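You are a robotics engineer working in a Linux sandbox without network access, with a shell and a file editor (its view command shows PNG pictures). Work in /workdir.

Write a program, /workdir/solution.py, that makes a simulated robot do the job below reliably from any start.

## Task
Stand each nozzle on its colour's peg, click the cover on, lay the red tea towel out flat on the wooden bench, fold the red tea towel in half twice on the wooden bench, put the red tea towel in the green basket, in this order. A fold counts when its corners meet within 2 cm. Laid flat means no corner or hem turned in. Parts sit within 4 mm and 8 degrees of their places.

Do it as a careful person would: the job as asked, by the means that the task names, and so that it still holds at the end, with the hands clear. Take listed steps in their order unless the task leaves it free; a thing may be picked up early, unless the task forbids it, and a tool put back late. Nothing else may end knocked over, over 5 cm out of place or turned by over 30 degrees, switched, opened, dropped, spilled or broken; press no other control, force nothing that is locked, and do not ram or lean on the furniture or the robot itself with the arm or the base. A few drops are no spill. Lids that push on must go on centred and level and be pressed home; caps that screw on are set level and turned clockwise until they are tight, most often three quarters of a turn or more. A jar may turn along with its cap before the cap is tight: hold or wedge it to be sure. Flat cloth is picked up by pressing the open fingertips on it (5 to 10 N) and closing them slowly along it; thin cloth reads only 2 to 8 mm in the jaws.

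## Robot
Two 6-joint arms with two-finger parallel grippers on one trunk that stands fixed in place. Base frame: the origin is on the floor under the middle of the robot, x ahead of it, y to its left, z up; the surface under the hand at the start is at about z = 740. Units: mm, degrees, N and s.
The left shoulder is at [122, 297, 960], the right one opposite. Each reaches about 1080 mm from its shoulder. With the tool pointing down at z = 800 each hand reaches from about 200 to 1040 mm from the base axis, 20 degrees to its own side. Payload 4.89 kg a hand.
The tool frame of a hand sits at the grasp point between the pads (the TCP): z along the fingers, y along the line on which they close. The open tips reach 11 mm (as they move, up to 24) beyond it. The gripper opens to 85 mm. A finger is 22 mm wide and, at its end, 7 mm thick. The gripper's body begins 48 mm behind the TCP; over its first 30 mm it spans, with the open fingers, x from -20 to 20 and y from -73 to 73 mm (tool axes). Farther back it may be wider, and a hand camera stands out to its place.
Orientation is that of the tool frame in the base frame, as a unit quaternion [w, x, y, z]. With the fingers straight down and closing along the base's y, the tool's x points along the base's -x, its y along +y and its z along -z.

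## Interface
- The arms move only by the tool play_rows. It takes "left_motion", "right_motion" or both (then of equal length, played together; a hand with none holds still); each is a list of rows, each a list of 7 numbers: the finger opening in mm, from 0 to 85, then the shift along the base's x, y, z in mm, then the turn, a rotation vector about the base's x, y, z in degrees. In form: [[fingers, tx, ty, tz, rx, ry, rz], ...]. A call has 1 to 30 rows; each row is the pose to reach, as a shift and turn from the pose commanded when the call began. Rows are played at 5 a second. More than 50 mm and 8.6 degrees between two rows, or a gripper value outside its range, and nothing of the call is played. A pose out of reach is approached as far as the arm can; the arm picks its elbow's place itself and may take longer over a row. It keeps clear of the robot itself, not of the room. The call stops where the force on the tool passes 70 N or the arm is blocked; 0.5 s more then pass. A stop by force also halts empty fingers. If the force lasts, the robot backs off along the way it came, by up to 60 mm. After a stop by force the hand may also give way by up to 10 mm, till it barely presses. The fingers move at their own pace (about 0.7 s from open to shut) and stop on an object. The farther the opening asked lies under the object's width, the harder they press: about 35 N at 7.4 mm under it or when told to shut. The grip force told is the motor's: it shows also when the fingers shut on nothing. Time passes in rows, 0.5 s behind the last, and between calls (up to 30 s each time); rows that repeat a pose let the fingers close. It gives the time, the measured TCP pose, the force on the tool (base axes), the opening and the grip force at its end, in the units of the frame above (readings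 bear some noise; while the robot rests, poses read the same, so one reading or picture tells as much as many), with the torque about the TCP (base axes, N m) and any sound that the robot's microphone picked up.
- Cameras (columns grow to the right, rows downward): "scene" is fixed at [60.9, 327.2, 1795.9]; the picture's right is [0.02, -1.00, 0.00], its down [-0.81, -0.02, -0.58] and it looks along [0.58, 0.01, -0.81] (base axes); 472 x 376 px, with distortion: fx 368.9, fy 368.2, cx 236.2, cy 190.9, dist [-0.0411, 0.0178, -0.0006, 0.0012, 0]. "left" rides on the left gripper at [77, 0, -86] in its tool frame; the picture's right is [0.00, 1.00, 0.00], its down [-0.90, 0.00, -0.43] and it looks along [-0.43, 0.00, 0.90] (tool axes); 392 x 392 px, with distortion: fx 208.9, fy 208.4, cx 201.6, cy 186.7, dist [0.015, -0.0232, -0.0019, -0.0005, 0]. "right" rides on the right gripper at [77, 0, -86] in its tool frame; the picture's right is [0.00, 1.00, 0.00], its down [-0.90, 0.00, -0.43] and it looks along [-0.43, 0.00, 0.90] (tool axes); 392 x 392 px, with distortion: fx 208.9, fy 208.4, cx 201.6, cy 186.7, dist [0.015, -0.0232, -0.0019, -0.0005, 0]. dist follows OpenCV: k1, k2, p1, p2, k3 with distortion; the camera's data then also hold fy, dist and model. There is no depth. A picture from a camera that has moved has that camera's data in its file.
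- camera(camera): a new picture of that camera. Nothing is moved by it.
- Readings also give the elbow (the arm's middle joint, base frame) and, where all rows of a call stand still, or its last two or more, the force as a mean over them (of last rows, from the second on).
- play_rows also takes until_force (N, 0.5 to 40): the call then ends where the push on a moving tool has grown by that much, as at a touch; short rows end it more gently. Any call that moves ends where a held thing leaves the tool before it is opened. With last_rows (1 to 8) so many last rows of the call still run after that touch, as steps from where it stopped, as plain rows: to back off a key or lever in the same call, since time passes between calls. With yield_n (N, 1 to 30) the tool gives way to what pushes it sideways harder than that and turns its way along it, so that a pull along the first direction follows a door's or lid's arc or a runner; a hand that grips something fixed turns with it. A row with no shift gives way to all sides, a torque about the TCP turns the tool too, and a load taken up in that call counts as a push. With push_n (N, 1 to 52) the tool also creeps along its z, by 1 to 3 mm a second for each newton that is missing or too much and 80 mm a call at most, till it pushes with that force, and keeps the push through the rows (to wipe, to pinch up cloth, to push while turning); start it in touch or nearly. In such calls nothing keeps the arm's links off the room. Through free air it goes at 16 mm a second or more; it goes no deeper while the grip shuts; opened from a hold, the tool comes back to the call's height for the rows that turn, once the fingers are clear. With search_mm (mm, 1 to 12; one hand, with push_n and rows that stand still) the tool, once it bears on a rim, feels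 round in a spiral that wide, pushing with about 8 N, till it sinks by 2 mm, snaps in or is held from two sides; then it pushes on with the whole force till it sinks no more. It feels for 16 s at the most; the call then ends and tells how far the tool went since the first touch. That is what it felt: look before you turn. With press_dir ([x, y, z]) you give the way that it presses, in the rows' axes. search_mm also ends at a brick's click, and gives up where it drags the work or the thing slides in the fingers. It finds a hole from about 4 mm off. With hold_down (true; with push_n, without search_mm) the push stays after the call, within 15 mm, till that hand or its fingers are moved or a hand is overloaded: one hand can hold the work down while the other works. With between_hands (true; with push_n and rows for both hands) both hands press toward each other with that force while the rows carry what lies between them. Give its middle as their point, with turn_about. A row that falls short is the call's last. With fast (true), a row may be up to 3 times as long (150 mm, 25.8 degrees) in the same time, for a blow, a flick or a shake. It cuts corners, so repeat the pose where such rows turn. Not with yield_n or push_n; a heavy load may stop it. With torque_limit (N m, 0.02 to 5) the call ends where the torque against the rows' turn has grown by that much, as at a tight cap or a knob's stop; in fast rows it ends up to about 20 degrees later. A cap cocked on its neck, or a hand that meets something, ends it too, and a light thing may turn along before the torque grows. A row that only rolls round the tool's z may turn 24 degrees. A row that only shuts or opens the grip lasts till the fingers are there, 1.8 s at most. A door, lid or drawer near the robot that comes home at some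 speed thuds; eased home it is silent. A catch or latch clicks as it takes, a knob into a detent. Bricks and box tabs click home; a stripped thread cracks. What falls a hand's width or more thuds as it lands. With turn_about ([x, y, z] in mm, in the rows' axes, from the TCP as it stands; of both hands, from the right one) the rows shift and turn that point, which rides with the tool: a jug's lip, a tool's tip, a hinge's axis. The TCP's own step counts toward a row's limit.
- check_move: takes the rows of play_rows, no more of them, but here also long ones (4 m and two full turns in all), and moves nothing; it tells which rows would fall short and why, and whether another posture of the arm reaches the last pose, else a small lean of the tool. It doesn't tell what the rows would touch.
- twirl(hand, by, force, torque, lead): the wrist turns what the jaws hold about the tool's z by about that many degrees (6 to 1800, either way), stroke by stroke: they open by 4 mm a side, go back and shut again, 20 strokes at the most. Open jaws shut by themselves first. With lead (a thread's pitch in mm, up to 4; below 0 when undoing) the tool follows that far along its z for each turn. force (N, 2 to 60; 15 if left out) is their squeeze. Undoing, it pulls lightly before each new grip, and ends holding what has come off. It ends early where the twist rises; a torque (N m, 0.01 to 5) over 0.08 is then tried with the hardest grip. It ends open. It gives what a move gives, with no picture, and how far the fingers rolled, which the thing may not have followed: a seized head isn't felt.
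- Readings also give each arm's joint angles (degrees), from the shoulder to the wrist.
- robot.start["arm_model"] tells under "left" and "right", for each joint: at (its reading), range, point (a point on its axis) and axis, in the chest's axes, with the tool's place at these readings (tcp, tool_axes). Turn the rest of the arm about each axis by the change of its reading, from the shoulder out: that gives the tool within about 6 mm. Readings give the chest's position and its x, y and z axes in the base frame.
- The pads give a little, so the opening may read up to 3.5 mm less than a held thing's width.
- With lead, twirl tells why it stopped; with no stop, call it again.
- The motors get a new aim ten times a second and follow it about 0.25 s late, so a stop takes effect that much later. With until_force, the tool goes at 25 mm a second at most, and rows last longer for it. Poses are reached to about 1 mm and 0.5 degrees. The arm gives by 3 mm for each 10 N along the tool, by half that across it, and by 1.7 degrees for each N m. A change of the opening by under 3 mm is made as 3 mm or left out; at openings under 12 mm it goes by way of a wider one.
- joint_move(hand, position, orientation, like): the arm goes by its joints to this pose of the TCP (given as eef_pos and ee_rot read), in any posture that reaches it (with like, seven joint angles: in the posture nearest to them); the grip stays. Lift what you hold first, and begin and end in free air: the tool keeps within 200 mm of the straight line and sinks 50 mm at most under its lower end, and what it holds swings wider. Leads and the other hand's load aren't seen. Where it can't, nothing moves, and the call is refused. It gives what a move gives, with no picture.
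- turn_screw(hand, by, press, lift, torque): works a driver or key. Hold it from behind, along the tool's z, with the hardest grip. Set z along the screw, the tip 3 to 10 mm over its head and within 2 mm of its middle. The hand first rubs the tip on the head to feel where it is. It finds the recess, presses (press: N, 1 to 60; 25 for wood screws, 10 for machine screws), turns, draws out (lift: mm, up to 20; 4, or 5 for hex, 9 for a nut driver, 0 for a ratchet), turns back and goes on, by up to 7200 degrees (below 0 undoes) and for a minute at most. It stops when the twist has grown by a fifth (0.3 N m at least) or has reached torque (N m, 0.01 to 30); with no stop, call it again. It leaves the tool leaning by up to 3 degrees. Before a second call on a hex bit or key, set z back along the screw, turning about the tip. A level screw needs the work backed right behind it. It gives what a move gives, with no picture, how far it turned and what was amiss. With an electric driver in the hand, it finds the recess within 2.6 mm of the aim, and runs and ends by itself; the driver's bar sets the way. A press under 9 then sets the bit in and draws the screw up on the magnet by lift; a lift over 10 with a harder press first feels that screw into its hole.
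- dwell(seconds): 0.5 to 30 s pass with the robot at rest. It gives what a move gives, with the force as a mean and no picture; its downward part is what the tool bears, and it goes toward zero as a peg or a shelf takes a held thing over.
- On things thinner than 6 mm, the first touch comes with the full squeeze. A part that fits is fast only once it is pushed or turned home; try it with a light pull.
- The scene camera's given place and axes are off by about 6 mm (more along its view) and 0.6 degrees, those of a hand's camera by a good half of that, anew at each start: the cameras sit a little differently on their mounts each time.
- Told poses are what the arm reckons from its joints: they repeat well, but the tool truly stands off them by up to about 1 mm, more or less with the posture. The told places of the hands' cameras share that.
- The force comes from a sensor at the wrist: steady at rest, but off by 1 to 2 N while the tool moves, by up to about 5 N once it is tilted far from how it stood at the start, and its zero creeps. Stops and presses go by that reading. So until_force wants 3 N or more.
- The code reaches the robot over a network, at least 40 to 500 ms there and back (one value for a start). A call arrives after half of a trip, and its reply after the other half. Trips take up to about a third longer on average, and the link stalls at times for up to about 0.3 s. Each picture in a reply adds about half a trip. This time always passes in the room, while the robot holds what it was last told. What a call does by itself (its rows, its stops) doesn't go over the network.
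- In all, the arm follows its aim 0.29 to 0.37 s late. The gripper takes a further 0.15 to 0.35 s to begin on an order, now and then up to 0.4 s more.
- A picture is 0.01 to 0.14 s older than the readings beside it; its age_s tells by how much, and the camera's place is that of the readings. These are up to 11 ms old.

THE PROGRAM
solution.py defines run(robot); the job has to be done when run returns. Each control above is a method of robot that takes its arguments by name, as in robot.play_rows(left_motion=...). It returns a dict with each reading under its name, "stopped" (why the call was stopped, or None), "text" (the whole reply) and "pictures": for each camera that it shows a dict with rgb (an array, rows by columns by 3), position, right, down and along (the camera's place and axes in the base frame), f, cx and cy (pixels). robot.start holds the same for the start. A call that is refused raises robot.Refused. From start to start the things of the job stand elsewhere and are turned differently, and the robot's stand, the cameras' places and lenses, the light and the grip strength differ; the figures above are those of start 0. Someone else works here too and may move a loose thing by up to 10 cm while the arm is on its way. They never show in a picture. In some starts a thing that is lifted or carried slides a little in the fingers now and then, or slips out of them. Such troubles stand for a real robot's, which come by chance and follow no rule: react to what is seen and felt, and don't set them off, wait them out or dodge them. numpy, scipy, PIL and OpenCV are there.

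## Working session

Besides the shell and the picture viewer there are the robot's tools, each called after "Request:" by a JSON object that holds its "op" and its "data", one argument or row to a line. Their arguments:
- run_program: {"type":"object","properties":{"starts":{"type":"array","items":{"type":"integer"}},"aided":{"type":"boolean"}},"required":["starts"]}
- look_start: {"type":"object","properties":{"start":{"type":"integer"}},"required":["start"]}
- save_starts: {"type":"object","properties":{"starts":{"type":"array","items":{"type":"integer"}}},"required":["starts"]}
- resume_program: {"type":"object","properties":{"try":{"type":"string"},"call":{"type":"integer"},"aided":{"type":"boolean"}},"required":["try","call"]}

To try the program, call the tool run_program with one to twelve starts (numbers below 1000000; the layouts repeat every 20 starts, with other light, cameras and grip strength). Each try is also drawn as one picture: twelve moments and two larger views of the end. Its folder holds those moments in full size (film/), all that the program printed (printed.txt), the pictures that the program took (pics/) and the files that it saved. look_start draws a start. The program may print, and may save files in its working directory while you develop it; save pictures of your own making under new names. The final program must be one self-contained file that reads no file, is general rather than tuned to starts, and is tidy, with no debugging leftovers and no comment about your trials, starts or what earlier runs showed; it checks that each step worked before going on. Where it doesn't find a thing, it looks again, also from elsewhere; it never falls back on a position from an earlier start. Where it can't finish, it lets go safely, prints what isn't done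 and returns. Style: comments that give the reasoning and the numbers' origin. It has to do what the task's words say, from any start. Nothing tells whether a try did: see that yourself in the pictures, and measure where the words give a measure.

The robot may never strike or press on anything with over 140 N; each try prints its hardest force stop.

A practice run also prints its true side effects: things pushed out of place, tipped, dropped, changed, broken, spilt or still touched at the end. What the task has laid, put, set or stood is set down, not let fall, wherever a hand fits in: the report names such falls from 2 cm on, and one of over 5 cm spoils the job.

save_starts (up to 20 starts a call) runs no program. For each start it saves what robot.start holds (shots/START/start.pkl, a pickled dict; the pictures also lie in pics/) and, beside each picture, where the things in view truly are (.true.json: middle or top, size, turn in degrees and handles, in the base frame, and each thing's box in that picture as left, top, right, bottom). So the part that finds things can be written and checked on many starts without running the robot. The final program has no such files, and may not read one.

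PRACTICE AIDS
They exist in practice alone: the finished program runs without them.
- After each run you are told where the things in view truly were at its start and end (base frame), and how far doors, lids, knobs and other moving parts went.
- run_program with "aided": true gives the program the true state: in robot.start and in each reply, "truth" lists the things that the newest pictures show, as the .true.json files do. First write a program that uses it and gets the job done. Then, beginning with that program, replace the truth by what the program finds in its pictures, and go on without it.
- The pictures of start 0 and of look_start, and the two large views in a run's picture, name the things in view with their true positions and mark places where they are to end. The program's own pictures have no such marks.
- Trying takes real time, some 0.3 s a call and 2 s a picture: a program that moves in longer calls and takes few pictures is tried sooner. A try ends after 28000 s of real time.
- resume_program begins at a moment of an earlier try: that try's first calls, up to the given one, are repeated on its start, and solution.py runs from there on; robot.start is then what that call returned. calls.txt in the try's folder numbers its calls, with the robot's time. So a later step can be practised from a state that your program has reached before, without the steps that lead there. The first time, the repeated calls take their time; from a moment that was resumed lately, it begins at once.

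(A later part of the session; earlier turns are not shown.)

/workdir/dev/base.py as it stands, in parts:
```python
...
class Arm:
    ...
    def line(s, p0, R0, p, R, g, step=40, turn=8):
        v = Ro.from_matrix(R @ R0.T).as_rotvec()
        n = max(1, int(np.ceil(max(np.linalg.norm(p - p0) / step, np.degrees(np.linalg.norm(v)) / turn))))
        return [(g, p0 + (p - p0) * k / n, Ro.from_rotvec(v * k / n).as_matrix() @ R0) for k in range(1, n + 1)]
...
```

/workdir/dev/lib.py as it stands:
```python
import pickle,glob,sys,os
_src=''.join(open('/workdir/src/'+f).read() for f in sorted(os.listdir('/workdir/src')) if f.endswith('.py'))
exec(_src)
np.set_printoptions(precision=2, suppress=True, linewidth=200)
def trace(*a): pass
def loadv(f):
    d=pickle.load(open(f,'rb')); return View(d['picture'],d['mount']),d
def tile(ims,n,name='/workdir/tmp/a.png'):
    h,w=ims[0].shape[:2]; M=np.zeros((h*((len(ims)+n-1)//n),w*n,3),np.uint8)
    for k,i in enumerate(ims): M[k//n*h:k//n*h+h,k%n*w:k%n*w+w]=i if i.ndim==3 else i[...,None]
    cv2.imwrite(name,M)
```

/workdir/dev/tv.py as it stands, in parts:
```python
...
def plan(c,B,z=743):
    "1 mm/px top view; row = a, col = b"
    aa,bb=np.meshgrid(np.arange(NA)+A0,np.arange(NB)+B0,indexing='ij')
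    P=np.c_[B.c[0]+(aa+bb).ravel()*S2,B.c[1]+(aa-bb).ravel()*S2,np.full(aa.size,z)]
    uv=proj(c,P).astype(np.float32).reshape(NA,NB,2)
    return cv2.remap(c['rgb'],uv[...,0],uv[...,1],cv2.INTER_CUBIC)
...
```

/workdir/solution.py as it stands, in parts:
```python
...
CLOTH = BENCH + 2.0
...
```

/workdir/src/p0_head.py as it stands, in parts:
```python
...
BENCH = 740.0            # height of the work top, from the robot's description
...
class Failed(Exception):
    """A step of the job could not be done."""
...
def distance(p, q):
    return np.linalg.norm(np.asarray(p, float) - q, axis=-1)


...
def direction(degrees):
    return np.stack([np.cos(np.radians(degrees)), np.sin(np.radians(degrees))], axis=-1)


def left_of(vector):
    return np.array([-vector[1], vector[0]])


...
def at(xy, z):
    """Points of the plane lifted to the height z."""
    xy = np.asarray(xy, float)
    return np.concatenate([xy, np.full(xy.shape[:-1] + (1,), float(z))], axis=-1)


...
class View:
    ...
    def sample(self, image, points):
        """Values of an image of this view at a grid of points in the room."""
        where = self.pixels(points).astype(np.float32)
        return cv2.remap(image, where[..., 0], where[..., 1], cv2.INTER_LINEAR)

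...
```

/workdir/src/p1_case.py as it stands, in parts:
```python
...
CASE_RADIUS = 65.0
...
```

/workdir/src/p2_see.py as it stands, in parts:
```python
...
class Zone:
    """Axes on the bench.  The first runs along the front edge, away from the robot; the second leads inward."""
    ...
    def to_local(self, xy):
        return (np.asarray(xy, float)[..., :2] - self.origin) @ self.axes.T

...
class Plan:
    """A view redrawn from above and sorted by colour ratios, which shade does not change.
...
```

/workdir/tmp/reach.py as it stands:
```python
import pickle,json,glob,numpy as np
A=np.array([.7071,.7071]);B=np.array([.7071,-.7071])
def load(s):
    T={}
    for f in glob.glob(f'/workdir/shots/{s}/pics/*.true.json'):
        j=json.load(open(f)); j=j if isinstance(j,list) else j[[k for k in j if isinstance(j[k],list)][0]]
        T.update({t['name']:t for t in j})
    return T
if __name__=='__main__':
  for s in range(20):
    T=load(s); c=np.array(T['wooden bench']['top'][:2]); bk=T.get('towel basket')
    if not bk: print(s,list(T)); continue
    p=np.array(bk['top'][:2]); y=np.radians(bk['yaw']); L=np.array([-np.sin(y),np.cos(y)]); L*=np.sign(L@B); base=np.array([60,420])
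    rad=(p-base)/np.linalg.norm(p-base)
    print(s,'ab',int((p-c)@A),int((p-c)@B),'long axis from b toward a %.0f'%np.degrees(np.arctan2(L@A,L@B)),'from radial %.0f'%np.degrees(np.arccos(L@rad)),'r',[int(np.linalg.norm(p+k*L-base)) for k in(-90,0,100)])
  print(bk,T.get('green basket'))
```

View /workdir/tmp/b.png

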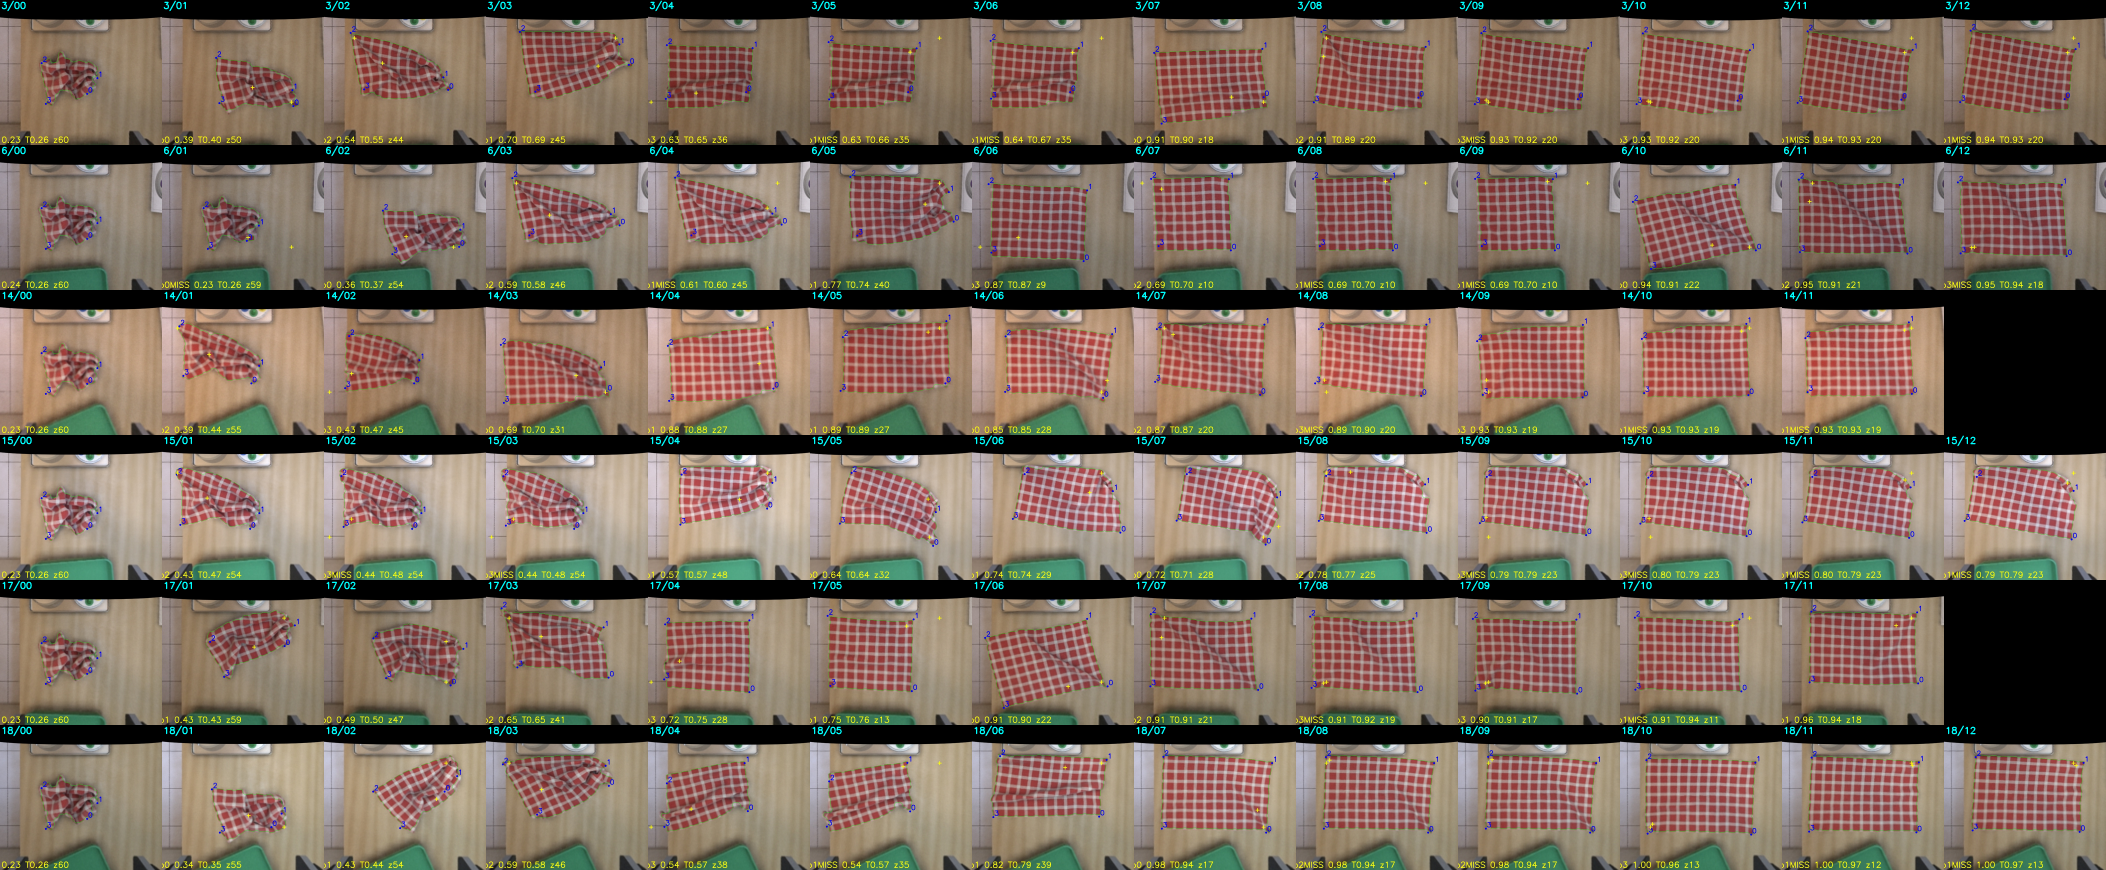

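```bash
cd /workdir && cat > tmp/c2.py <<'E'
exec(open('/workdir/dev/lib.py').read())
ims=[]
def zz(d): return Zone(d['zone'][0]+d['zone'][2]*d['zone'][1][1],-45.)
for f in ['014_start4/v00','014_start17/v00','014_start14/v05','014_start18/v12','014_start6/v14','025_start6/v03']:
    v,d=loadv(f'/workdir/runs/{f}.pkl'); z=zz(d); p=Plan(v,z)
    o=p.rgb[:,:,::-1].copy(); m=np.zeros_like(o); m[p.wood]=(0,160,200); m[p.cloth]=(0,0,255); m[p.green]=(0,200,0); m[p.seen&~(p.wood|p.cloth|p.green)]=90
    y=cv2.cvtColor(np.clip(p.yellow*400+80,0,255).astype(np.uint8),cv2.COLOR_GRAY2BGR)
    ims.append(cv2.resize(np.vstack([o[:700],m[:700],y[:700]]),None,fx=.4,fy=.4,interpolation=cv2.INTER_AREA))
tile(ims,6)
E
python3 tmp/c2.py; python3 tmp/reach.py
```

```text
0 ab 307 -181 long axis from b toward a -27 from radial 87 r [953, 953, 962]
1 ab 321 -181 long axis from b toward a -12 from radial 68 r [986, 1017, 1058]
2 ab 246 -211 long axis from b toward a -10 from radial 79 r [918, 932, 957]
3 ab 368 -167 long axis from b toward a -4 from radial 65 r [979, 1013, 1058]
4 ab 365 -185 long axis from b toward a 8 from radial 54 r [952, 1002, 1063]
5 ab 273 -183 long axis from b toward a 2 from radial 51 r [882, 937, 1003]
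6 ab 277 -209 long axis from b toward a -4 from radial 65 r [878, 913, 959]
7 ab 356 -169 long axis from b toward a 10 from radial 51 r [947, 1001, 1067]
8 ab 287 -217 long axis from b toward a 8 from radial 54 r [868, 918, 981]
9 ab 330 -193 long axis from b toward a 24 from radial 38 r [897, 967, 1048]
10 ab 345 -171 long axis from b toward a -17 from radial 78 r [976, 991, 1016]
11 ab 244 -183 long axis from b toward a 24 from radial 35 r [936, 1009, 1092]
12 ab 318 -167 long axis from b toward a 12 from radial 48 r [912, 970, 1039]
13 ab 311 -196 long axis from b toward a -4 from radial 70 r [990, 1016, 1054]
14 ['red piping nozzle', 'orange piping nozzle', 'yellow piping nozzle', 'green piping nozzle', 'blue piping nozzle', 'purple piping nozzle', 'case cover', 'red tea towel', 'wooden bench', 'nozzle leaflet', 'nozzle case', 'nozzle tray']
15 ab 282 -184 long axis from b toward a -5 from radial 65 r [895, 929, 976]
16 ab 263 -195 long axis from b toward a 16 from radial 47 r [935, 994, 1065]
17 ab 309 -217 long axis from b toward a 2 from radial 60 r [896, 937, 990]
18 ab 306 -187 long axis from b toward a -24 from radial 85 r [945, 949, 963]
19 ab 231 -217 long axis from b toward a 6 from radial 49 r [865, 922, 991]
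{'name': 'towel basket', 'top': [970.0, 573.0, 744.0], 'size': [208.0, 278.0], 'yaw': -129.0} None
```

View /workdir/tmp/a.png

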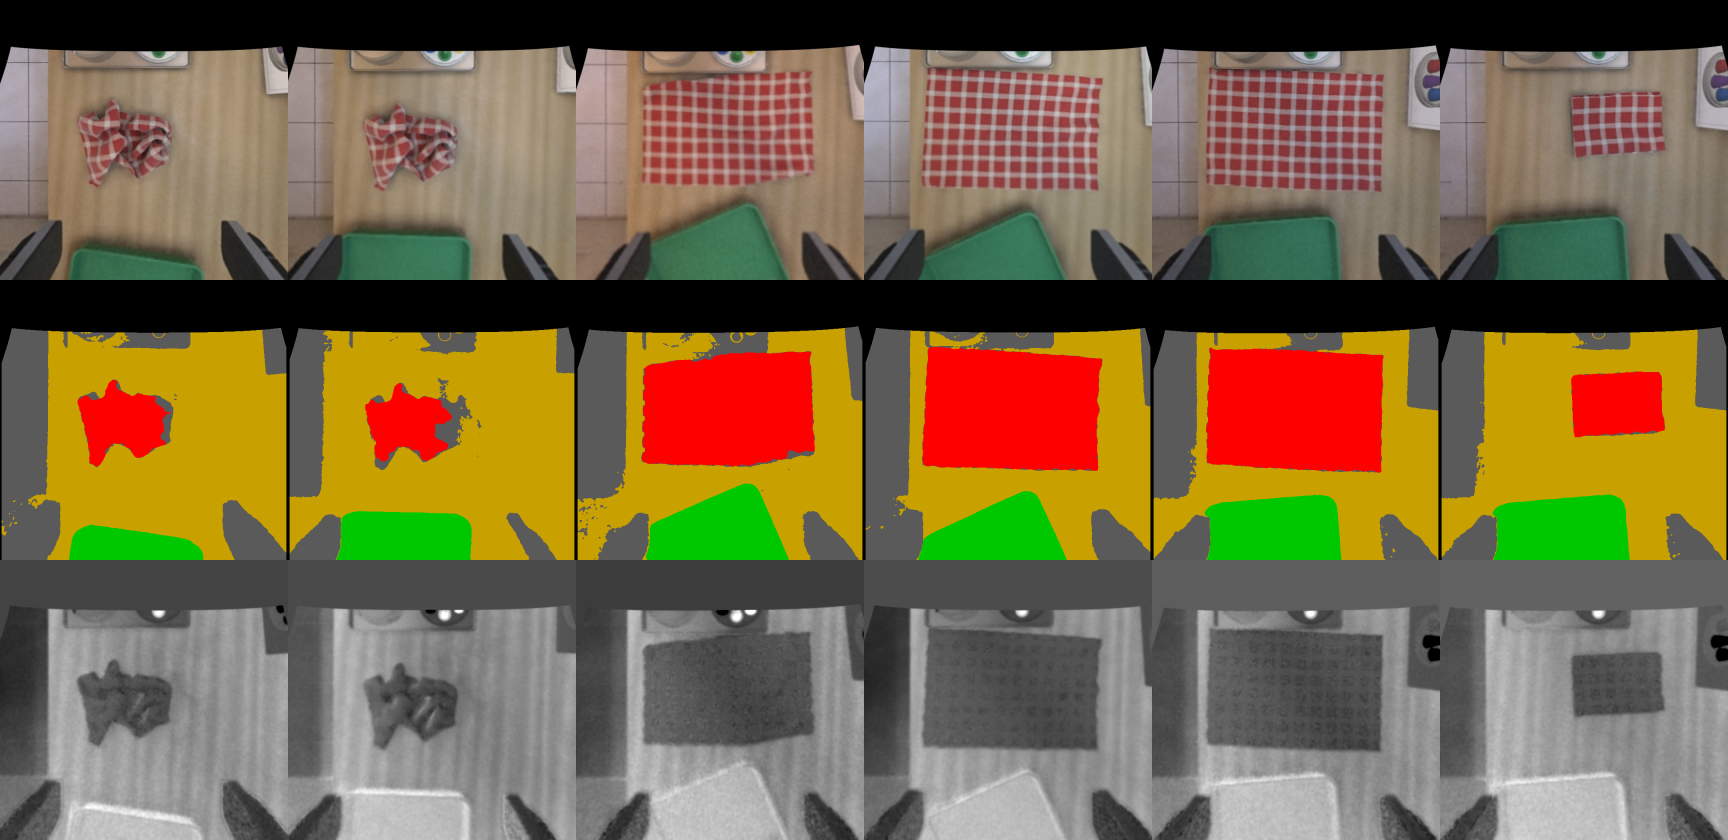

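```bash
cd /workdir && cat > tmp/c3.py <<'E'
exec(open('/workdir/dev/lib.py').read())
def zz(d): return Zone(d['zone'][0]+d['zone'][2]*d['zone'][1][1],-45.)
for s in (3,4,6,7,8,9,10,12,14,15,17,18):
    f=sorted(glob.glob(f'/workdir/runs/014_start{s}/v*.pkl'))[-1]
    v,d=loadv(f); z=zz(d); rgb=v.sample(v.rgb,at(z.grid,CLOTH)); L=np.log(cv2.GaussianBlur(rgb.astype(np.float32),(0,0),1.3)+6); R=L[...,0]-L[...,1]; Y=L[...,1]-L[...,2]
    def box(a0,a1,b0,b1): return np.s_[a0+330:a1+330,b0+120:b1+120]
    c=box(-60,60,120,300); hi=R[c]>np.percentile(R[c],70); lo=R[c]<np.percentile(R[c],15)
    w=box(-100,100,470,520); fl=box(-100,100,-100,-40); tr=box(-185,-165,60,180)
    W=np.median(R[w]),np.median(Y[w])
    q=lambda r,y:'(%.2f %.2f)'%(np.median(r)-W[0],np.median(y)-W[1])
    v0,_=loadv(f'/workdir/runs/014_start{s}/v00.pkl'); rgb0=v0.sample(v0.rgb,at(z.grid,CLOTH)); L0=np.log(cv2.GaussianBlur(rgb0.astype(np.float32),(0,0),1.3)+6); R0=L0[...,0]-L0[...,1]; Y0=L0[...,1]-L0[...,2]
    m=(R0>W[0]+.4)&(np.abs(z.to_local(z.grid)[...,0])<140)
    print(s,'wood %.2f %.2f sd %.3f %.3f'%(*W,R[w].std(),Y[w].std()),'check',q(R[c][hi],Y[c][hi]),'stripe',q(R[c][lo],Y[c][lo]),'floor',q(R[fl],Y[fl]),'tray',q(R0[tr],Y0[tr]),'crumple Y',np.percentile(Y0[m]-W[1],[2,50,98]),'edgewood',q(R0[box(-100,100,10,40)],Y0[box(-100,100,10,40)]))
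E
python3 tmp/c3.py
```

```text
3 wood 0.15 0.21 sd 0.010 0.015 check (0.75 -0.18) stripe (0.00 -0.18) floor (-0.03 -0.19) tray (0.04 -0.01) crumple Y [-0.26 -0.18 -0.06] edgewood (0.07 0.07)
4 wood 0.13 0.21 sd 0.104 0.038 check (0.72 -0.18) stripe (0.00 -0.17) floor (-0.07 -0.26) tray (0.01 -0.07) crumple Y [-0.24 -0.18 -0.1 ] edgewood (0.05 0.04)
6 wood 0.09 0.13 sd 0.011 0.021 check (0.75 -0.17) stripe (0.02 -0.16) floor (-0.03 -0.17) tray (0.04 -0.00) crumple Y [-0.25 -0.18 -0.1 ] edgewood (0.07 0.07)
7 wood 0.16 0.22 sd 0.008 0.017 check (0.75 -0.18) stripe (0.02 -0.18) floor (-0.07 -0.26) tray (0.01 -0.08) crumple Y [-0.25 -0.19 -0.09] edgewood (0.06 0.05)
8 wood 0.12 0.18 sd 0.007 0.016 check (0.71 -0.17) stripe (0.02 -0.16) floor (-0.04 -0.16) tray (0.02 -0.01) crumple Y [-0.24 -0.16 -0.07] edgewood (0.06 0.08)
9 wood 0.11 0.21 sd 0.010 0.015 check (0.69 -0.20) stripe (0.04 -0.18) floor (-0.04 -0.19) tray (0.02 0.00) crumple Y [-0.26 -0.17 -0.08] edgewood (0.07 0.07)
10 wood 0.13 0.14 sd 0.008 0.017 check (0.75 -0.18) stripe (0.01 -0.17) floor (-0.02 -0.15) tray (0.05 0.02) crumple Y [-0.28 -0.18 -0.07] edgewood (0.07 0.08)
12 wood 0.11 0.20 sd 0.022 0.020 check (0.73 -0.16) stripe (0.00 -0.16) floor (-0.00 -0.12) tray (0.06 0.06) crumple Y [-0.23 -0.15 -0.03] edgewood (0.07 0.09)
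14 wood 0.18 0.21 sd 0.009 0.018 check (0.72 -0.16) stripe (0.02 -0.16) floor (-0.04 -0.18) tray (0.00 -0.04) crumple Y [-0.23 -0.16 -0.08] edgewood (0.06 0.07)
15 wood 0.08 0.11 sd 0.007 0.016 check (0.74 -0.17) stripe (0.01 -0.16) floor (-0.02 -0.15) tray (0.04 0.05) crumple Y [-0.26 -0.17 -0.07] edgewood (0.07 0.08)
17 wood 0.10 0.17 sd 0.008 0.015 check (0.74 -0.17) stripe (0.02 -0.16) floor (-0.01 -0.14) tray (0.05 0.01) crumple Y [-0.23 -0.16 -0.05] edgewood (0.07 0.08)
18 wood 0.08 0.18 sd 0.010 0.018 check (0.73 -0.18) stripe (0.01 -0.17) floor (-0.06 -0.25) tray (0.02 -0.07) crumple Y [-0.24 -0.18 -0.11] edgewood (0.06 0.05)
```

```bash
cd /workdir && python3 - <<'E'
import cv2,glob,numpy as np
ims=[cv2.resize(cv2.imread(f),None,fx=.45,fy=.45,interpolation=cv2.INTER_AREA) for r in ('023','024','025','027') for f in sorted(glob.glob(f'runs/{r}_start6/v*.jpg'))]
n=6;h,w=ims[0].shape[:2];M=np.zeros((h*((len(ims)+n-1)//n),w*n,3),np.uint8)
for k,i in enumerate(ims): M[k//n*h:k//n*h+h,k%n*w:k%n*w+w]=i
cv2.imwrite('tmp/a.png',M);print(len(ims))
E
for r in 023 024 025 027; do echo $r; cut -c1-170 runs/${r}_start6/trace.txt; done
```

```text
19
023
[292] TOWEL  [[152, 214], [-139, 224], [-159, -204], [129, -217]] [6, 2, 10, 1] 0.97 10.00 1.02
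[305] TOWEL slid [[157, 180], [-136, 174], [-132, -259], [160, -252]] [6, 1, -2, -3] 0.98 7.00 1.01
[320] edge grasp None 1.60 [ 0.3 -2.2  5.3] [-57.8, 53.2, 0.0, 97.4, 110.4, 19.5, 138.1]
[327] turned None 1.60 [ 2.7 -4.1  0.7] [-66.7, 38.2, 0.0, 138.3, 122.2, 26.0, -57.3]
[337] TOWEL turned [[163, 50], [-106, 164], [-162, -259], [-135, -254]] [4, 1, -20, 14] 0.64 32.00 0.65
[352] edge grasp None 3.60 [-4.5  1.6  4.2] [-65.0, 41.5, 0.0, 132.9, 122.8, 25.0, -54.5]
[359] hang None 3.20 [-9.2, 24.8, 0.0, 49.0, 79.9, 81.8, 36.6]
[362] hang2 None 3.20 [ 853.2  266.3 1210.5] [-0.7, 53.7, 0.0, 1.2, 61.8, 83.1, 44.6]
[371] laid None 3.20
[381] TOWEL laid [[-52, 164], [-106, 125], [-91, -260], [-72, -259]] [1, 1, -6, 32] 0.49 32.00 0.51
024
[307] TOWEL  [[157, 180], [-136, 174], [-132, -259], [160, -252]] [6, 1, -2, -3] 0.98 7.00 1.01
[322] edge grasp None 1.60 [ 0.2 -3.3  3.8] [-57.8, 53.2, 0.0, 97.7, 110.8, 19.3, 137.8]
[328] turned None 1.60 [ 2.2 -4.4  0.6] [-68.6, 37.3, 0.0, 142.8, 124.0, 27.9, -58.8]
[339] TOWEL turned [[138, 48], [-109, 159], [-166, -255], [-166, -248]] [5, 1, -27, 16] 0.57 28.00 0.57
[355] edge grasp None 8.00 [-2.7  0.4  1. ] [-65.9, 41.1, 0.0, 135.3, 123.4, 25.8, -55.6]
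[363] hang None 2.80 [-35.9, -0.6, 0.0, 79.4, 78.7, 90.3, 9.5]
[375] laid None 3.20
[384] TOWEL laid [[-92, -243], [-105, -233], [-92, 198], [-93, 189]] [4, 1, 4, 1] 0.50 16.00 0.50
025
[386] TOWEL  [[-92, -243], [-105, -233], [-92, 198], [-93, 189]] [4, 1, 4, 1] 0.50 16.00 0.50
[398] TOWEL slid [[-75, -261], [-88, -252], [-91, 178], [-91, 170]] [-2, 1, 5, 1] 0.51 16.00 0.49
[418] edge grasp None 3.20 [ 0.4 -3.1  5.4] [-61.9, 44.4, 0.0, 122.5, 119.5, 22.3, -49.5]
[426] arc None 2.80 [-1.   1.   2.6] [2.1, 59.2, 0.0, 53.5, 105.4, 97.1, 47.6]
[434] TOWEL fold2 [[-89, 195], [-98, 193], [-91, 184], [-91, 175]] [8, 2, 1, 1] 0.26 26.00 0.27
027
[436] TOWEL  [[-89, 195], [-98, 193], [-91, 184], [-91, 175]] [8, 2, 1, 1] 0.26 26.00 0.27
[447] slide None [ 0.8 -1.3  4.1] 3.62
[451] TOWEL slid [[-62, -43], [-70, -44], [-64, -54], [-65, -62]] [7, 2, 1, 1] 0.26 25.00 0.27
[451] [   0.1 -158.2] 225.13 152.79
[467] grasp None 4.40 [ 2.6 -4.3  6.1] [-61.5, 70.7, 0.0, 133.5, 253.8, 25.6, 40.8]
[476] over None 4.00 [ 0.7  0.3 -0.4] [-27.2, 55.6, 0.0, 67.6, 183.9, 56.5, 54.5]
[476] over [938.0, 671.0, 744.0] [[982.0, 513.0, 781.0], [973.0, 529.0, 769.0], [961.0, 556.0, 770.0], [975.0, 579.0, 772.0]]
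[482] down None 4.00 [ 2.1 -2.1  5.1] [-36.3, 57.7, 0.0, 81.9, 179.9, 68.5, 21.9]
[482] down [938.0, 671.0, 744.0] [[955.0, 543.0, 753.0], [956.0, 543.0, 749.0], [941.0, 551.0, 745.0], [948.0, 599.0, 745.0]]
[491] BASKET [[  11. -122.   12.]
 [  11. -123.    8.]
 [  -3. -115.    5.]
 [   3.  -67.    5.]] 0.26 764.00
```

View /workdir/tmp/a.png

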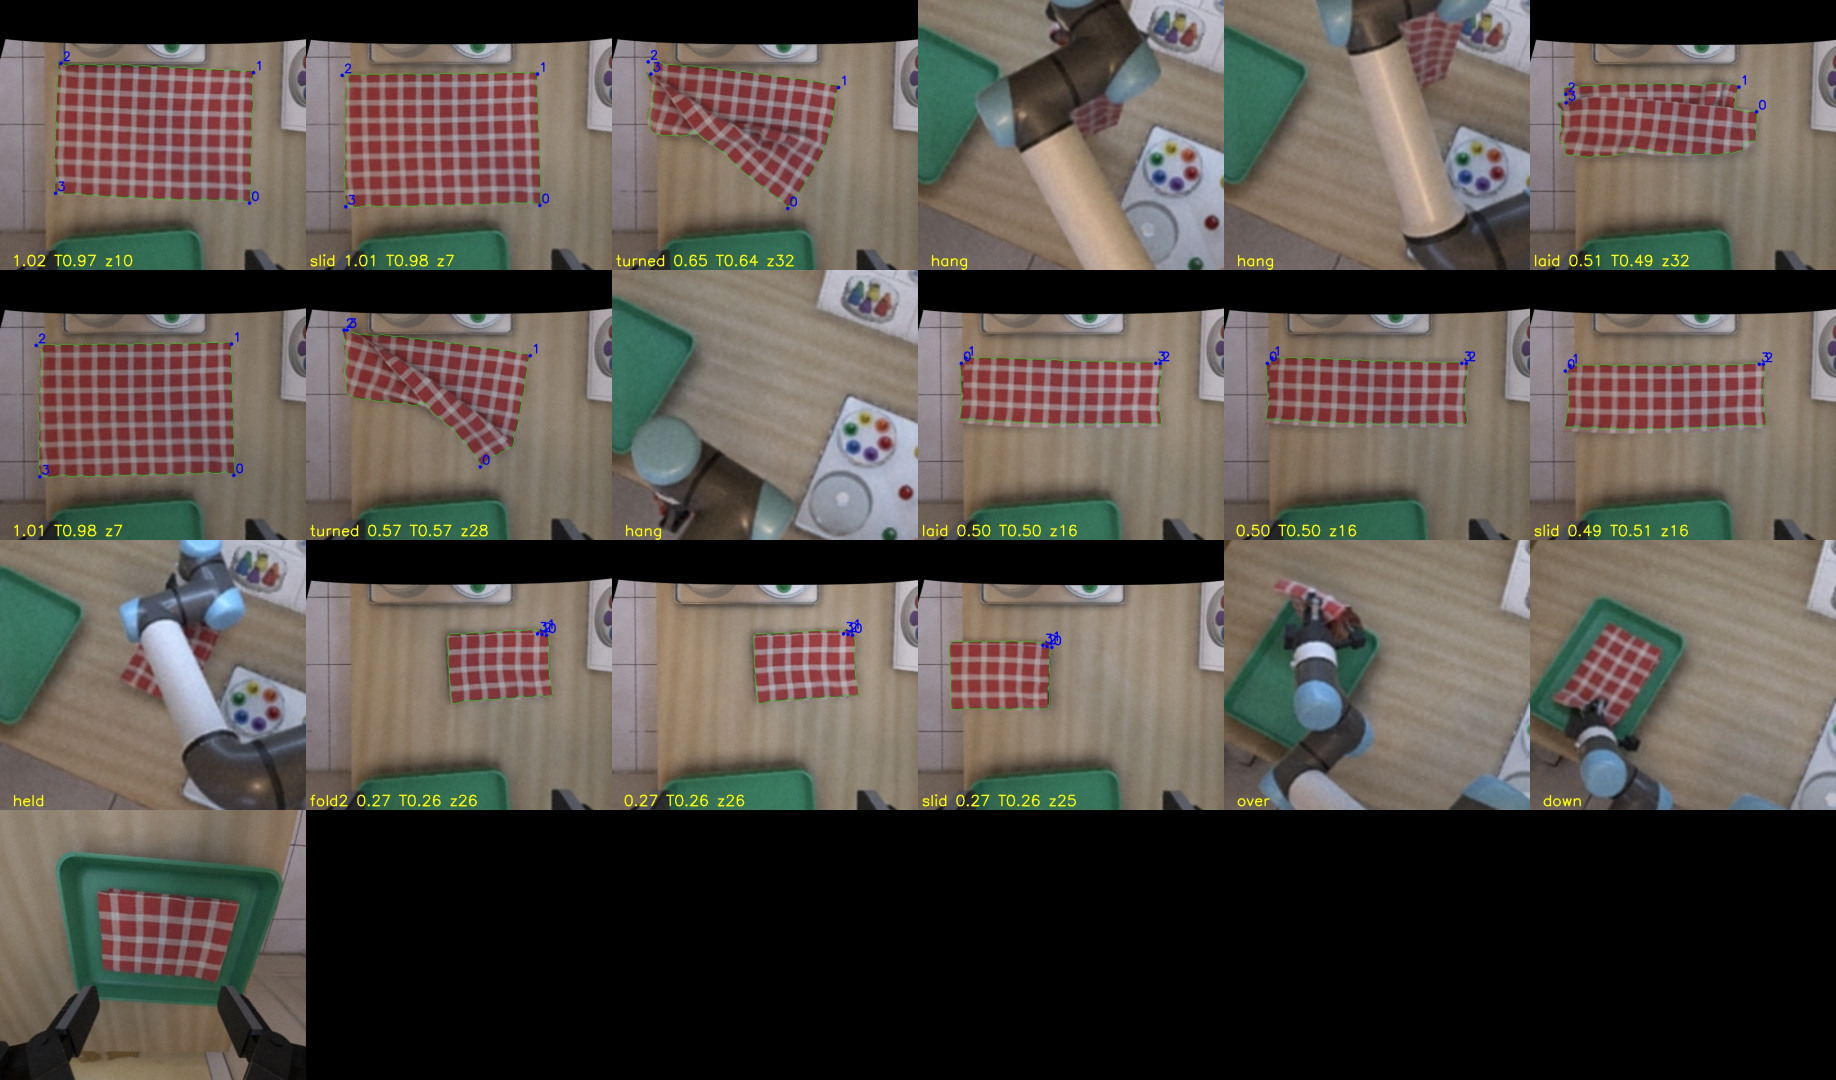

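```bash
cd /workdir && head -5 runs/027_start6/calls.txt; cat runs/*/calls.txt | grep -i -E "stop|left the" | sed -E 's/^[0-9 ]+//; s/[0-9.]+/N/g' | sort | uniq -c | sort -rn | head; grep -h -i -E "left the|blocked" runs/*/trace.txt runs/*/printed.txt | cut -c1-200 | head -5; cat runs/013_start31/trace.txt 2>/dev/null | tail -22 | cut -c1-220 || true; tail -22 runs/013_start31/printed.txt | cut -c1-220
```

```text
1 2.4 s play_rows
2 2.6 s camera
3 5.9 s play_rows
4 15.0 s play_rows
5 17.7 s play_rows
[324] arc stopped in row 5 (left hand): the held thing left the tool; the commanded pose is now the measured one 0.00 [ 1.1 -2.5  0.2] [-55.1, 28.2, 0.0, 124.2, 138.0, 35.5, -17.5]
[108] case [724.6 258.4] 0.76 [ 3.9  5.3  4.9 11.6 10.2 10.4] 29.90
[113] set [ 0.1  0.1 -0.1] 29.90
[119] blue nozzle [608.1 123.8] 1.30
[122] touch [ 0.2 -0.1  2.8]
[126] gripped 28.70 [608.2 124.6 770.8] [-0.2  0.   0.1]
[129] case [726.2 258.1] 0.72 [ 2.4  4.6  4.5  5.2 11.  11.1] 28.70
[134] set [-0.1  0.4  2.7] 28.70
[140] purple nozzle [539.9 190.8] 1.88
[143] touch [1.1 0.  1. ]
[146] gripped 29.90 [538.7 190.4 769.3] [-0.3 -0.1  0.2]
[150] case [725.4 258.1] 0.67 [ 2.3  2.1  4.2  4.4  4.3 10.4] 29.90
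[156] set [ 0.6 -0.3  1.2] 29.90
[163] case [726.5 258.4] 0.71 [2.5 4.7 4.6 4.7 4.  2. ]
[165] cover [611.3 369.4] 1.44
[166] cover [611.3 369.4] 1.39
[171] knob 25.70 [ 0.1 -0.1  1.2]
[178] knob 25.70 [-1.1 -0.7  1.8]
[181] lifted 25.70 [ 0.  -0.2 -1.1]
[188] touch stopped in row 8 (left hand): the force on the tool changed by as much as was asked; the commanded pose now lies on the row's line, as far along as the tool got [ 0.5 -0.1 10. ] [-0.6  0.1  1.7] 25.70 None
[190] push 15 None [0.2 0.2 9.3] [-3.4  0.2 12.8] 25.70 {'stopped': None, 'clock': 189.7, 'pictures': {}}
[192] push 30 None [ 0.4 -0.4  7.6] [-7.6  1.  28.6] 25.70 {'stopped': None, 'clock': 191.7, 'heard': 'snap', 'pictures': {}}
[194] push 40 None [ 1.4 -0.7  1.2] [-5.9 -0.5 37.5] 25.70 {'stopped': None, 'clock': 193.7, 'pictures': {}}
```

```bash
cd /workdir && cat > src/p2_see.py <<'E'


# ------------------------------------------------------------------------------------ seeing bench and towel

# Sizes measured in pictures: the flat towel, and the rim of the basket with its height.
WIDTH, LENGTH = 291.0, 432.0
BASKET_SIZE, BASKET_HEIGHT = np.array([232.0, 300.0]), 38.0
CLOTH = BENCH + 2.0
OVERVIEW = BENCH + 365.0       # from here the camera sees 130 mm behind it, 400 mm to each side and far ahead

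# The corners of a rectangle in the zone's axes: front near, front far, rear far, rear near.
CORNERS = np.array([(-1.0, -1.0), (1.0, -1.0), (1.0, 1.0), (-1.0, 1.0)])


def disc(radius):
    return cv2.getStructuringElement(cv2.MORPH_ELLIPSE, (2 * radius + 1, 2 * radius + 1))


def opened(mask, radius):
    return cv2.morphologyEx(mask.astype(np.uint8), cv2.MORPH_OPEN, disc(radius)) > 0


def closed(mask, radius):
    return cv2.morphologyEx(mask.astype(np.uint8), cv2.MORPH_CLOSE, disc(radius)) > 0


def grown(mask, radius):
    return cv2.dilate(mask.astype(np.uint8), disc(radius)) > 0


def largest_patch(mask):
    labels, count = ndimage.label(mask)
    return ndimage.binary_fill_holes(labels == 1 + np.argmax(np.bincount(labels.ravel())[1:])) if count else mask


class Zone:
    """Axes on the bench.  The first runs along the front edge, away from the robot; the second leads inward."""

    FIRST, SHAPE = np.array([-330, -120]), (900, 720)      # the part that plans show, at 1 mm a pixel
    LOOKOUT = np.array([-90.0, 215.0])                     # where the camera stands to see all of the flat towel

    def __init__(self, origin, inward):
        self.origin, self.inward, self.along = np.asarray(origin, float), inward, inward + 90
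        self.axes = direction(np.array([self.along, self.inward]))
        self.grid = self.to_base(self.FIRST + np.moveaxis(np.indices(self.SHAPE), 0, -1))

    @classmethod
    def seen_from(cls, xy, yaw):
        """Stand-in axes for a camera at xy with this heading, while the bench's edge is not known."""
        return cls(xy - cls.LOOKOUT @ direction(np.array([yaw, yaw - 90])), yaw - 90)

    def to_base(self, local):
        return self.origin + np.asarray(local, float) @ self.axes

    def to_local(self, xy):
        return (np.asarray(xy, float)[..., :2] - self.origin) @ self.axes.T

    def points(self, mask):
        return np.argwhere(mask) + self.FIRST.astype(float)

    def pick(self, image, local, order=1):
        """Values of a plan's image at points of the zone."""
        where = np.moveaxis(np.atleast_2d(local) - self.FIRST, -1, 0)
        return ndimage.map_coordinates(image, where, order=order).reshape(np.shape(local)[:-1])


class Plan:
    """A view redrawn from above and sorted by colour ratios, which shade does not change.

    Against the wood, log(red / green) is 0.7 higher on the towel's checks and 0.5 lower on the basket, and
    log(green / blue) is some 0.2 lower all over the towel and on the floor.
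    """

    def __init__(self, view, zone, z=CLOTH):
        self.view, self.zone = view, zone
        self.rgb = view.sample(view.rgb, at(zone.grid, z))
        self.seen = ~grown(~self.rgb.any(axis=2), 4)
        self.light = np.log(cv2.GaussianBlur(self.rgb.astype(np.float32), (0, 0), 1.3) + 6)
        red, yellow = self.light[..., 0] - self.light[..., 1], self.light[..., 1] - self.light[..., 2]
        red -= np.median(red[self.seen])
        self.yellow = yellow - np.percentile(yellow[self.seen & (np.abs(red) < 0.15)], 75)
        self.wood = self.seen & (self.yellow > -0.12) & (np.abs(red) < 0.25)
        self.green = largest_patch(opened(self.seen & (red < -0.3), 3))
        checks = largest_patch(closed(opened(self.seen & (red > 0.34) & (self.yellow < 0.1), 1), 10))
        # A white stripe along the outline is told from the wood by its blue, but not from the floor.
        white = (self.yellow < -0.13) & (self.light[..., 2] > np.median(self.light[..., 2][self.wood]))
        white[:, :3 - zone.FIRST[1]] = False
        self.cloth = largest_patch(closed(checks | opened(white & grown(checks, 13), 2), 9))


def box_round(points):
    """Centre, lengthwise direction (leading inward), length and width of the least rectangle round points."""
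    centre, (first, second), angle = cv2.minAreaRect(np.asarray(points, np.float32))
    lengthwise = direction(angle if first > second else angle + 90)
    return np.array(centre), lengthwise * (1 if lengthwise[1] > 0 else -1), max(first, second), min(first, second)


class Towel:
    """The towel's outline in the zone's axes."""

    def __init__(self, plan):
        self.plan, self.zone = plan, plan.zone
        self.share = plan.cloth.sum() / (WIDTH * LENGTH)
        if self.share < 0.08:
            raise Failed("the towel was not found")
        self.depth = cv2.distanceTransform(plan.cloth.astype(np.uint8), cv2.DIST_L2, 5)
        self.outline = self.zone.points(plan.cloth & (self.depth < 1.5))
        self.centre, self.lengthwise, self.length, self.width = box_round(self.outline)
        self.crosswise = -left_of(self.lengthwise)
        self.corners = np.array([self.corner(signs) for signs in CORNERS])

    def inside(self, local):
        """How far points lie inside the outline."""
        return self.zone.pick(self.depth, local, order=0)

    def corner(self, signs):
        """The outermost point toward a corner of the box, with the rounding of the mask taken back."""
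        ways = signs[:, None] * np.array([self.crosswise, self.lengthwise])
        reach = self.outline @ ways.T
        near = distance(reach, reach[np.argmax(reach.sum(axis=1))]) < 12
        return reach[near].max(axis=0) @ ways


def front_edge(plan, around):
    """A point on the bench's edge near `around` and the heading into the bench, both in the base frame.

    The edge is the line with wood just inside it and none for 120 mm outside.
    """
    cells = plan.zone.grid[::4, ::4]
    near = (plan.seen & ~plan.cloth)[::4, ::4] & (distance(cells, around) < 330)
    cells, wood = cells[near] - around, plan.wood[::4, ::4][near]
    best = (0.0, 0.0, 0.0)
    for inward in np.arange(0, 360, 1.5):
        rows = ((cells @ direction(inward) + 332) / 4).astype(int)
        woods, counts = np.cumsum(np.bincount(rows, wood, 167)), np.cumsum(np.bincount(rows, minlength=167))
        index = np.arange(10, 83)
        inner, outer, far = [(woods[high] - woods[low] + 50) / (counts[high] - counts[low] + 100) for low, high in
                             [(index, index + 5), (index - 5, index), (np.maximum(index - 30, 0), index)]]
        contrast = inner - (outer + far) / 2
        best = max(best, (contrast.max(), 4.0 * index[np.argmax(contrast)] - 328, inward))
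    contrast, offset, inward = best
    if contrast < 0.55:
        raise Failed("the bench's edge was not found")
    return refine_edge(plan, around + offset * direction(inward), inward)


def refine_edge(plan, point, inward):
    """Fit a rough edge to the steepest rise of the wood's yellow, station by station."""
    stations, steps = np.arange(-200.0, 201, 5), np.arange(-14.0, 14.1, 0.5)
    for _ in range(2):
        across, along = direction(inward), direction(inward + 90)
        places = plan.zone.to_local(point + steps[None, :, None] * across + stations[:, None, None] * along)
        rise = ndimage.gaussian_filter(plan.zone.pick(plan.yellow, places), (1, 3), order=(0, 1))
        free = plan.zone.pick((plan.seen & ~plan.cloth).astype(float), places).min(axis=1) > 0.5
        good = free & (rise.max(axis=1) > 0.008)
        if good.sum() < 20:
            raise Failed("the bench's edge was not found")
        found = steps[rise.argmax(axis=1)][good]
        shift, slope = least_squares(lambda line: line[0] + line[1] * stations[good] - found, [0, 0], loss="cauchy").x
        point, inward = point + shift * across, inward - np.degrees(np.arctan(slope))
    return point, inward


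def tray_side(plan, case):
    """How far along the edge the tray reaches.  The wood's grain runs that way, so only the rim draws a line."""
    places = np.stack(np.meshgrid(np.arange(case[0], case[0] + 190), case[1] + np.arange(-200.0, 40, 2)), axis=-1)
    slope = np.abs(ndimage.gaussian_filter1d(plan.zone.pick(plan.light[..., 1], places), 1.5, axis=1, order=1))
    free = plan.zone.pick((plan.seen & ~grown(plan.cloth | ~plan.seen, 12)).astype(float), places) > 0.5
    lines = np.flatnonzero(((slope > 0.025) & free).sum(axis=0) > 0.6 * len(places))
    return case[0] + max(lines[-1] if len(lines) else 0, CASE_RADIUS + 10)


class Basket:
    """The basket's rim in the zone's axes, from a view that looks at it along the front edge."""

    def __init__(self, view, zone):
        green = Plan(view, zone, BENCH + BASKET_HEIGHT).green
        if green.sum() < 0.8 * BASKET_SIZE.prod():
            raise Failed("the basket was not found")
        centre, self.lengthwise, length, width = box_round(zone.points(green))
        self.crosswise = -left_of(self.lengthwise)
        self.size = width, length
        # The outside of the near wall widens the green patch, so the far side is the one to go by.
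        self.centre = centre + self.crosswise * (width - BASKET_SIZE[0]) / 2
        # Its corners are rounded to 25 mm.
        self.near = self.centre[0] - 25 - (BASKET_SIZE / 2 - 25) @ np.abs([self.crosswise[0], self.lengthwise[0]])
E
cat > tmp/c.py <<'E'
exec(open('/workdir/dev/lib.py').read())
import time
ims=[]
def zz(d): return Zone(d['zone'][0]+d['zone'][2]*d['zone'][1][1],-45.)
for s in (3,4,6,7,8,9,10,12,14,15,17,18):
    v,d=loadv(f'/workdir/runs/014_start{s}/v00.pkl'); z=zz(d); t0=time.time(); p=Plan(v,z); t=Towel(p); t1=time.time()
    e,h=front_edge(p,z.to_base(t.centre)); t2=time.time()
    print(s,'edge',z.to_local(e),round(h,2),'tray',tray_side(p,np.array([-230,273.]))-38,'share %.3f'%t.share,'%.2f %.2f'%(t1-t0,t2-t1))
for f in ['014_start17/v00','014_start6/v14','014_start14/v05','014_start17/v11','025_start6/v01','014_start18/v12','023_start6/v01','025_start6/v03','014_start15/v12','014_start12/v09']:
    v,d=loadv(f'/workdir/runs/{f}.pkl'); z=zz(d); p=Plan(v,z); t=Towel(p); w=d['truth']['red tea towel']; c=z.to_local(w['own_corners'])
    print(f,'%.3f'%t.share,w['lies_open'],'%.0f %.0f'%(t.length,t.width),[(q-c[np.argmin(distance(c,q))]).round().astype(int).tolist() for q in t.corners])
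    o=p.rgb[:,:,::-1].copy(); o[p.cloth&(t.depth<2)]=(0,255,0); ims.append(cv2.resize(o[130:560,60:640],None,fx=.65,fy=.65,interpolation=cv2.INTER_AREA))
tile(ims,5)
E
python3 tmp/c.py
```

```text
Traceback (most recent call last):
  File "/workdir/tmp/c.py", line 7, in <module>
    e,h=front_edge(p,z.to_base(t.centre)); t2=time.time()
        ~~~~~~~~~~^^^^^^^^^^^^^^^^^^^^^^^
  File "<string>", line 718, in front_edge
  File "<string>", line 731, in refine_edge
Failed: the bench's edge was not found
```

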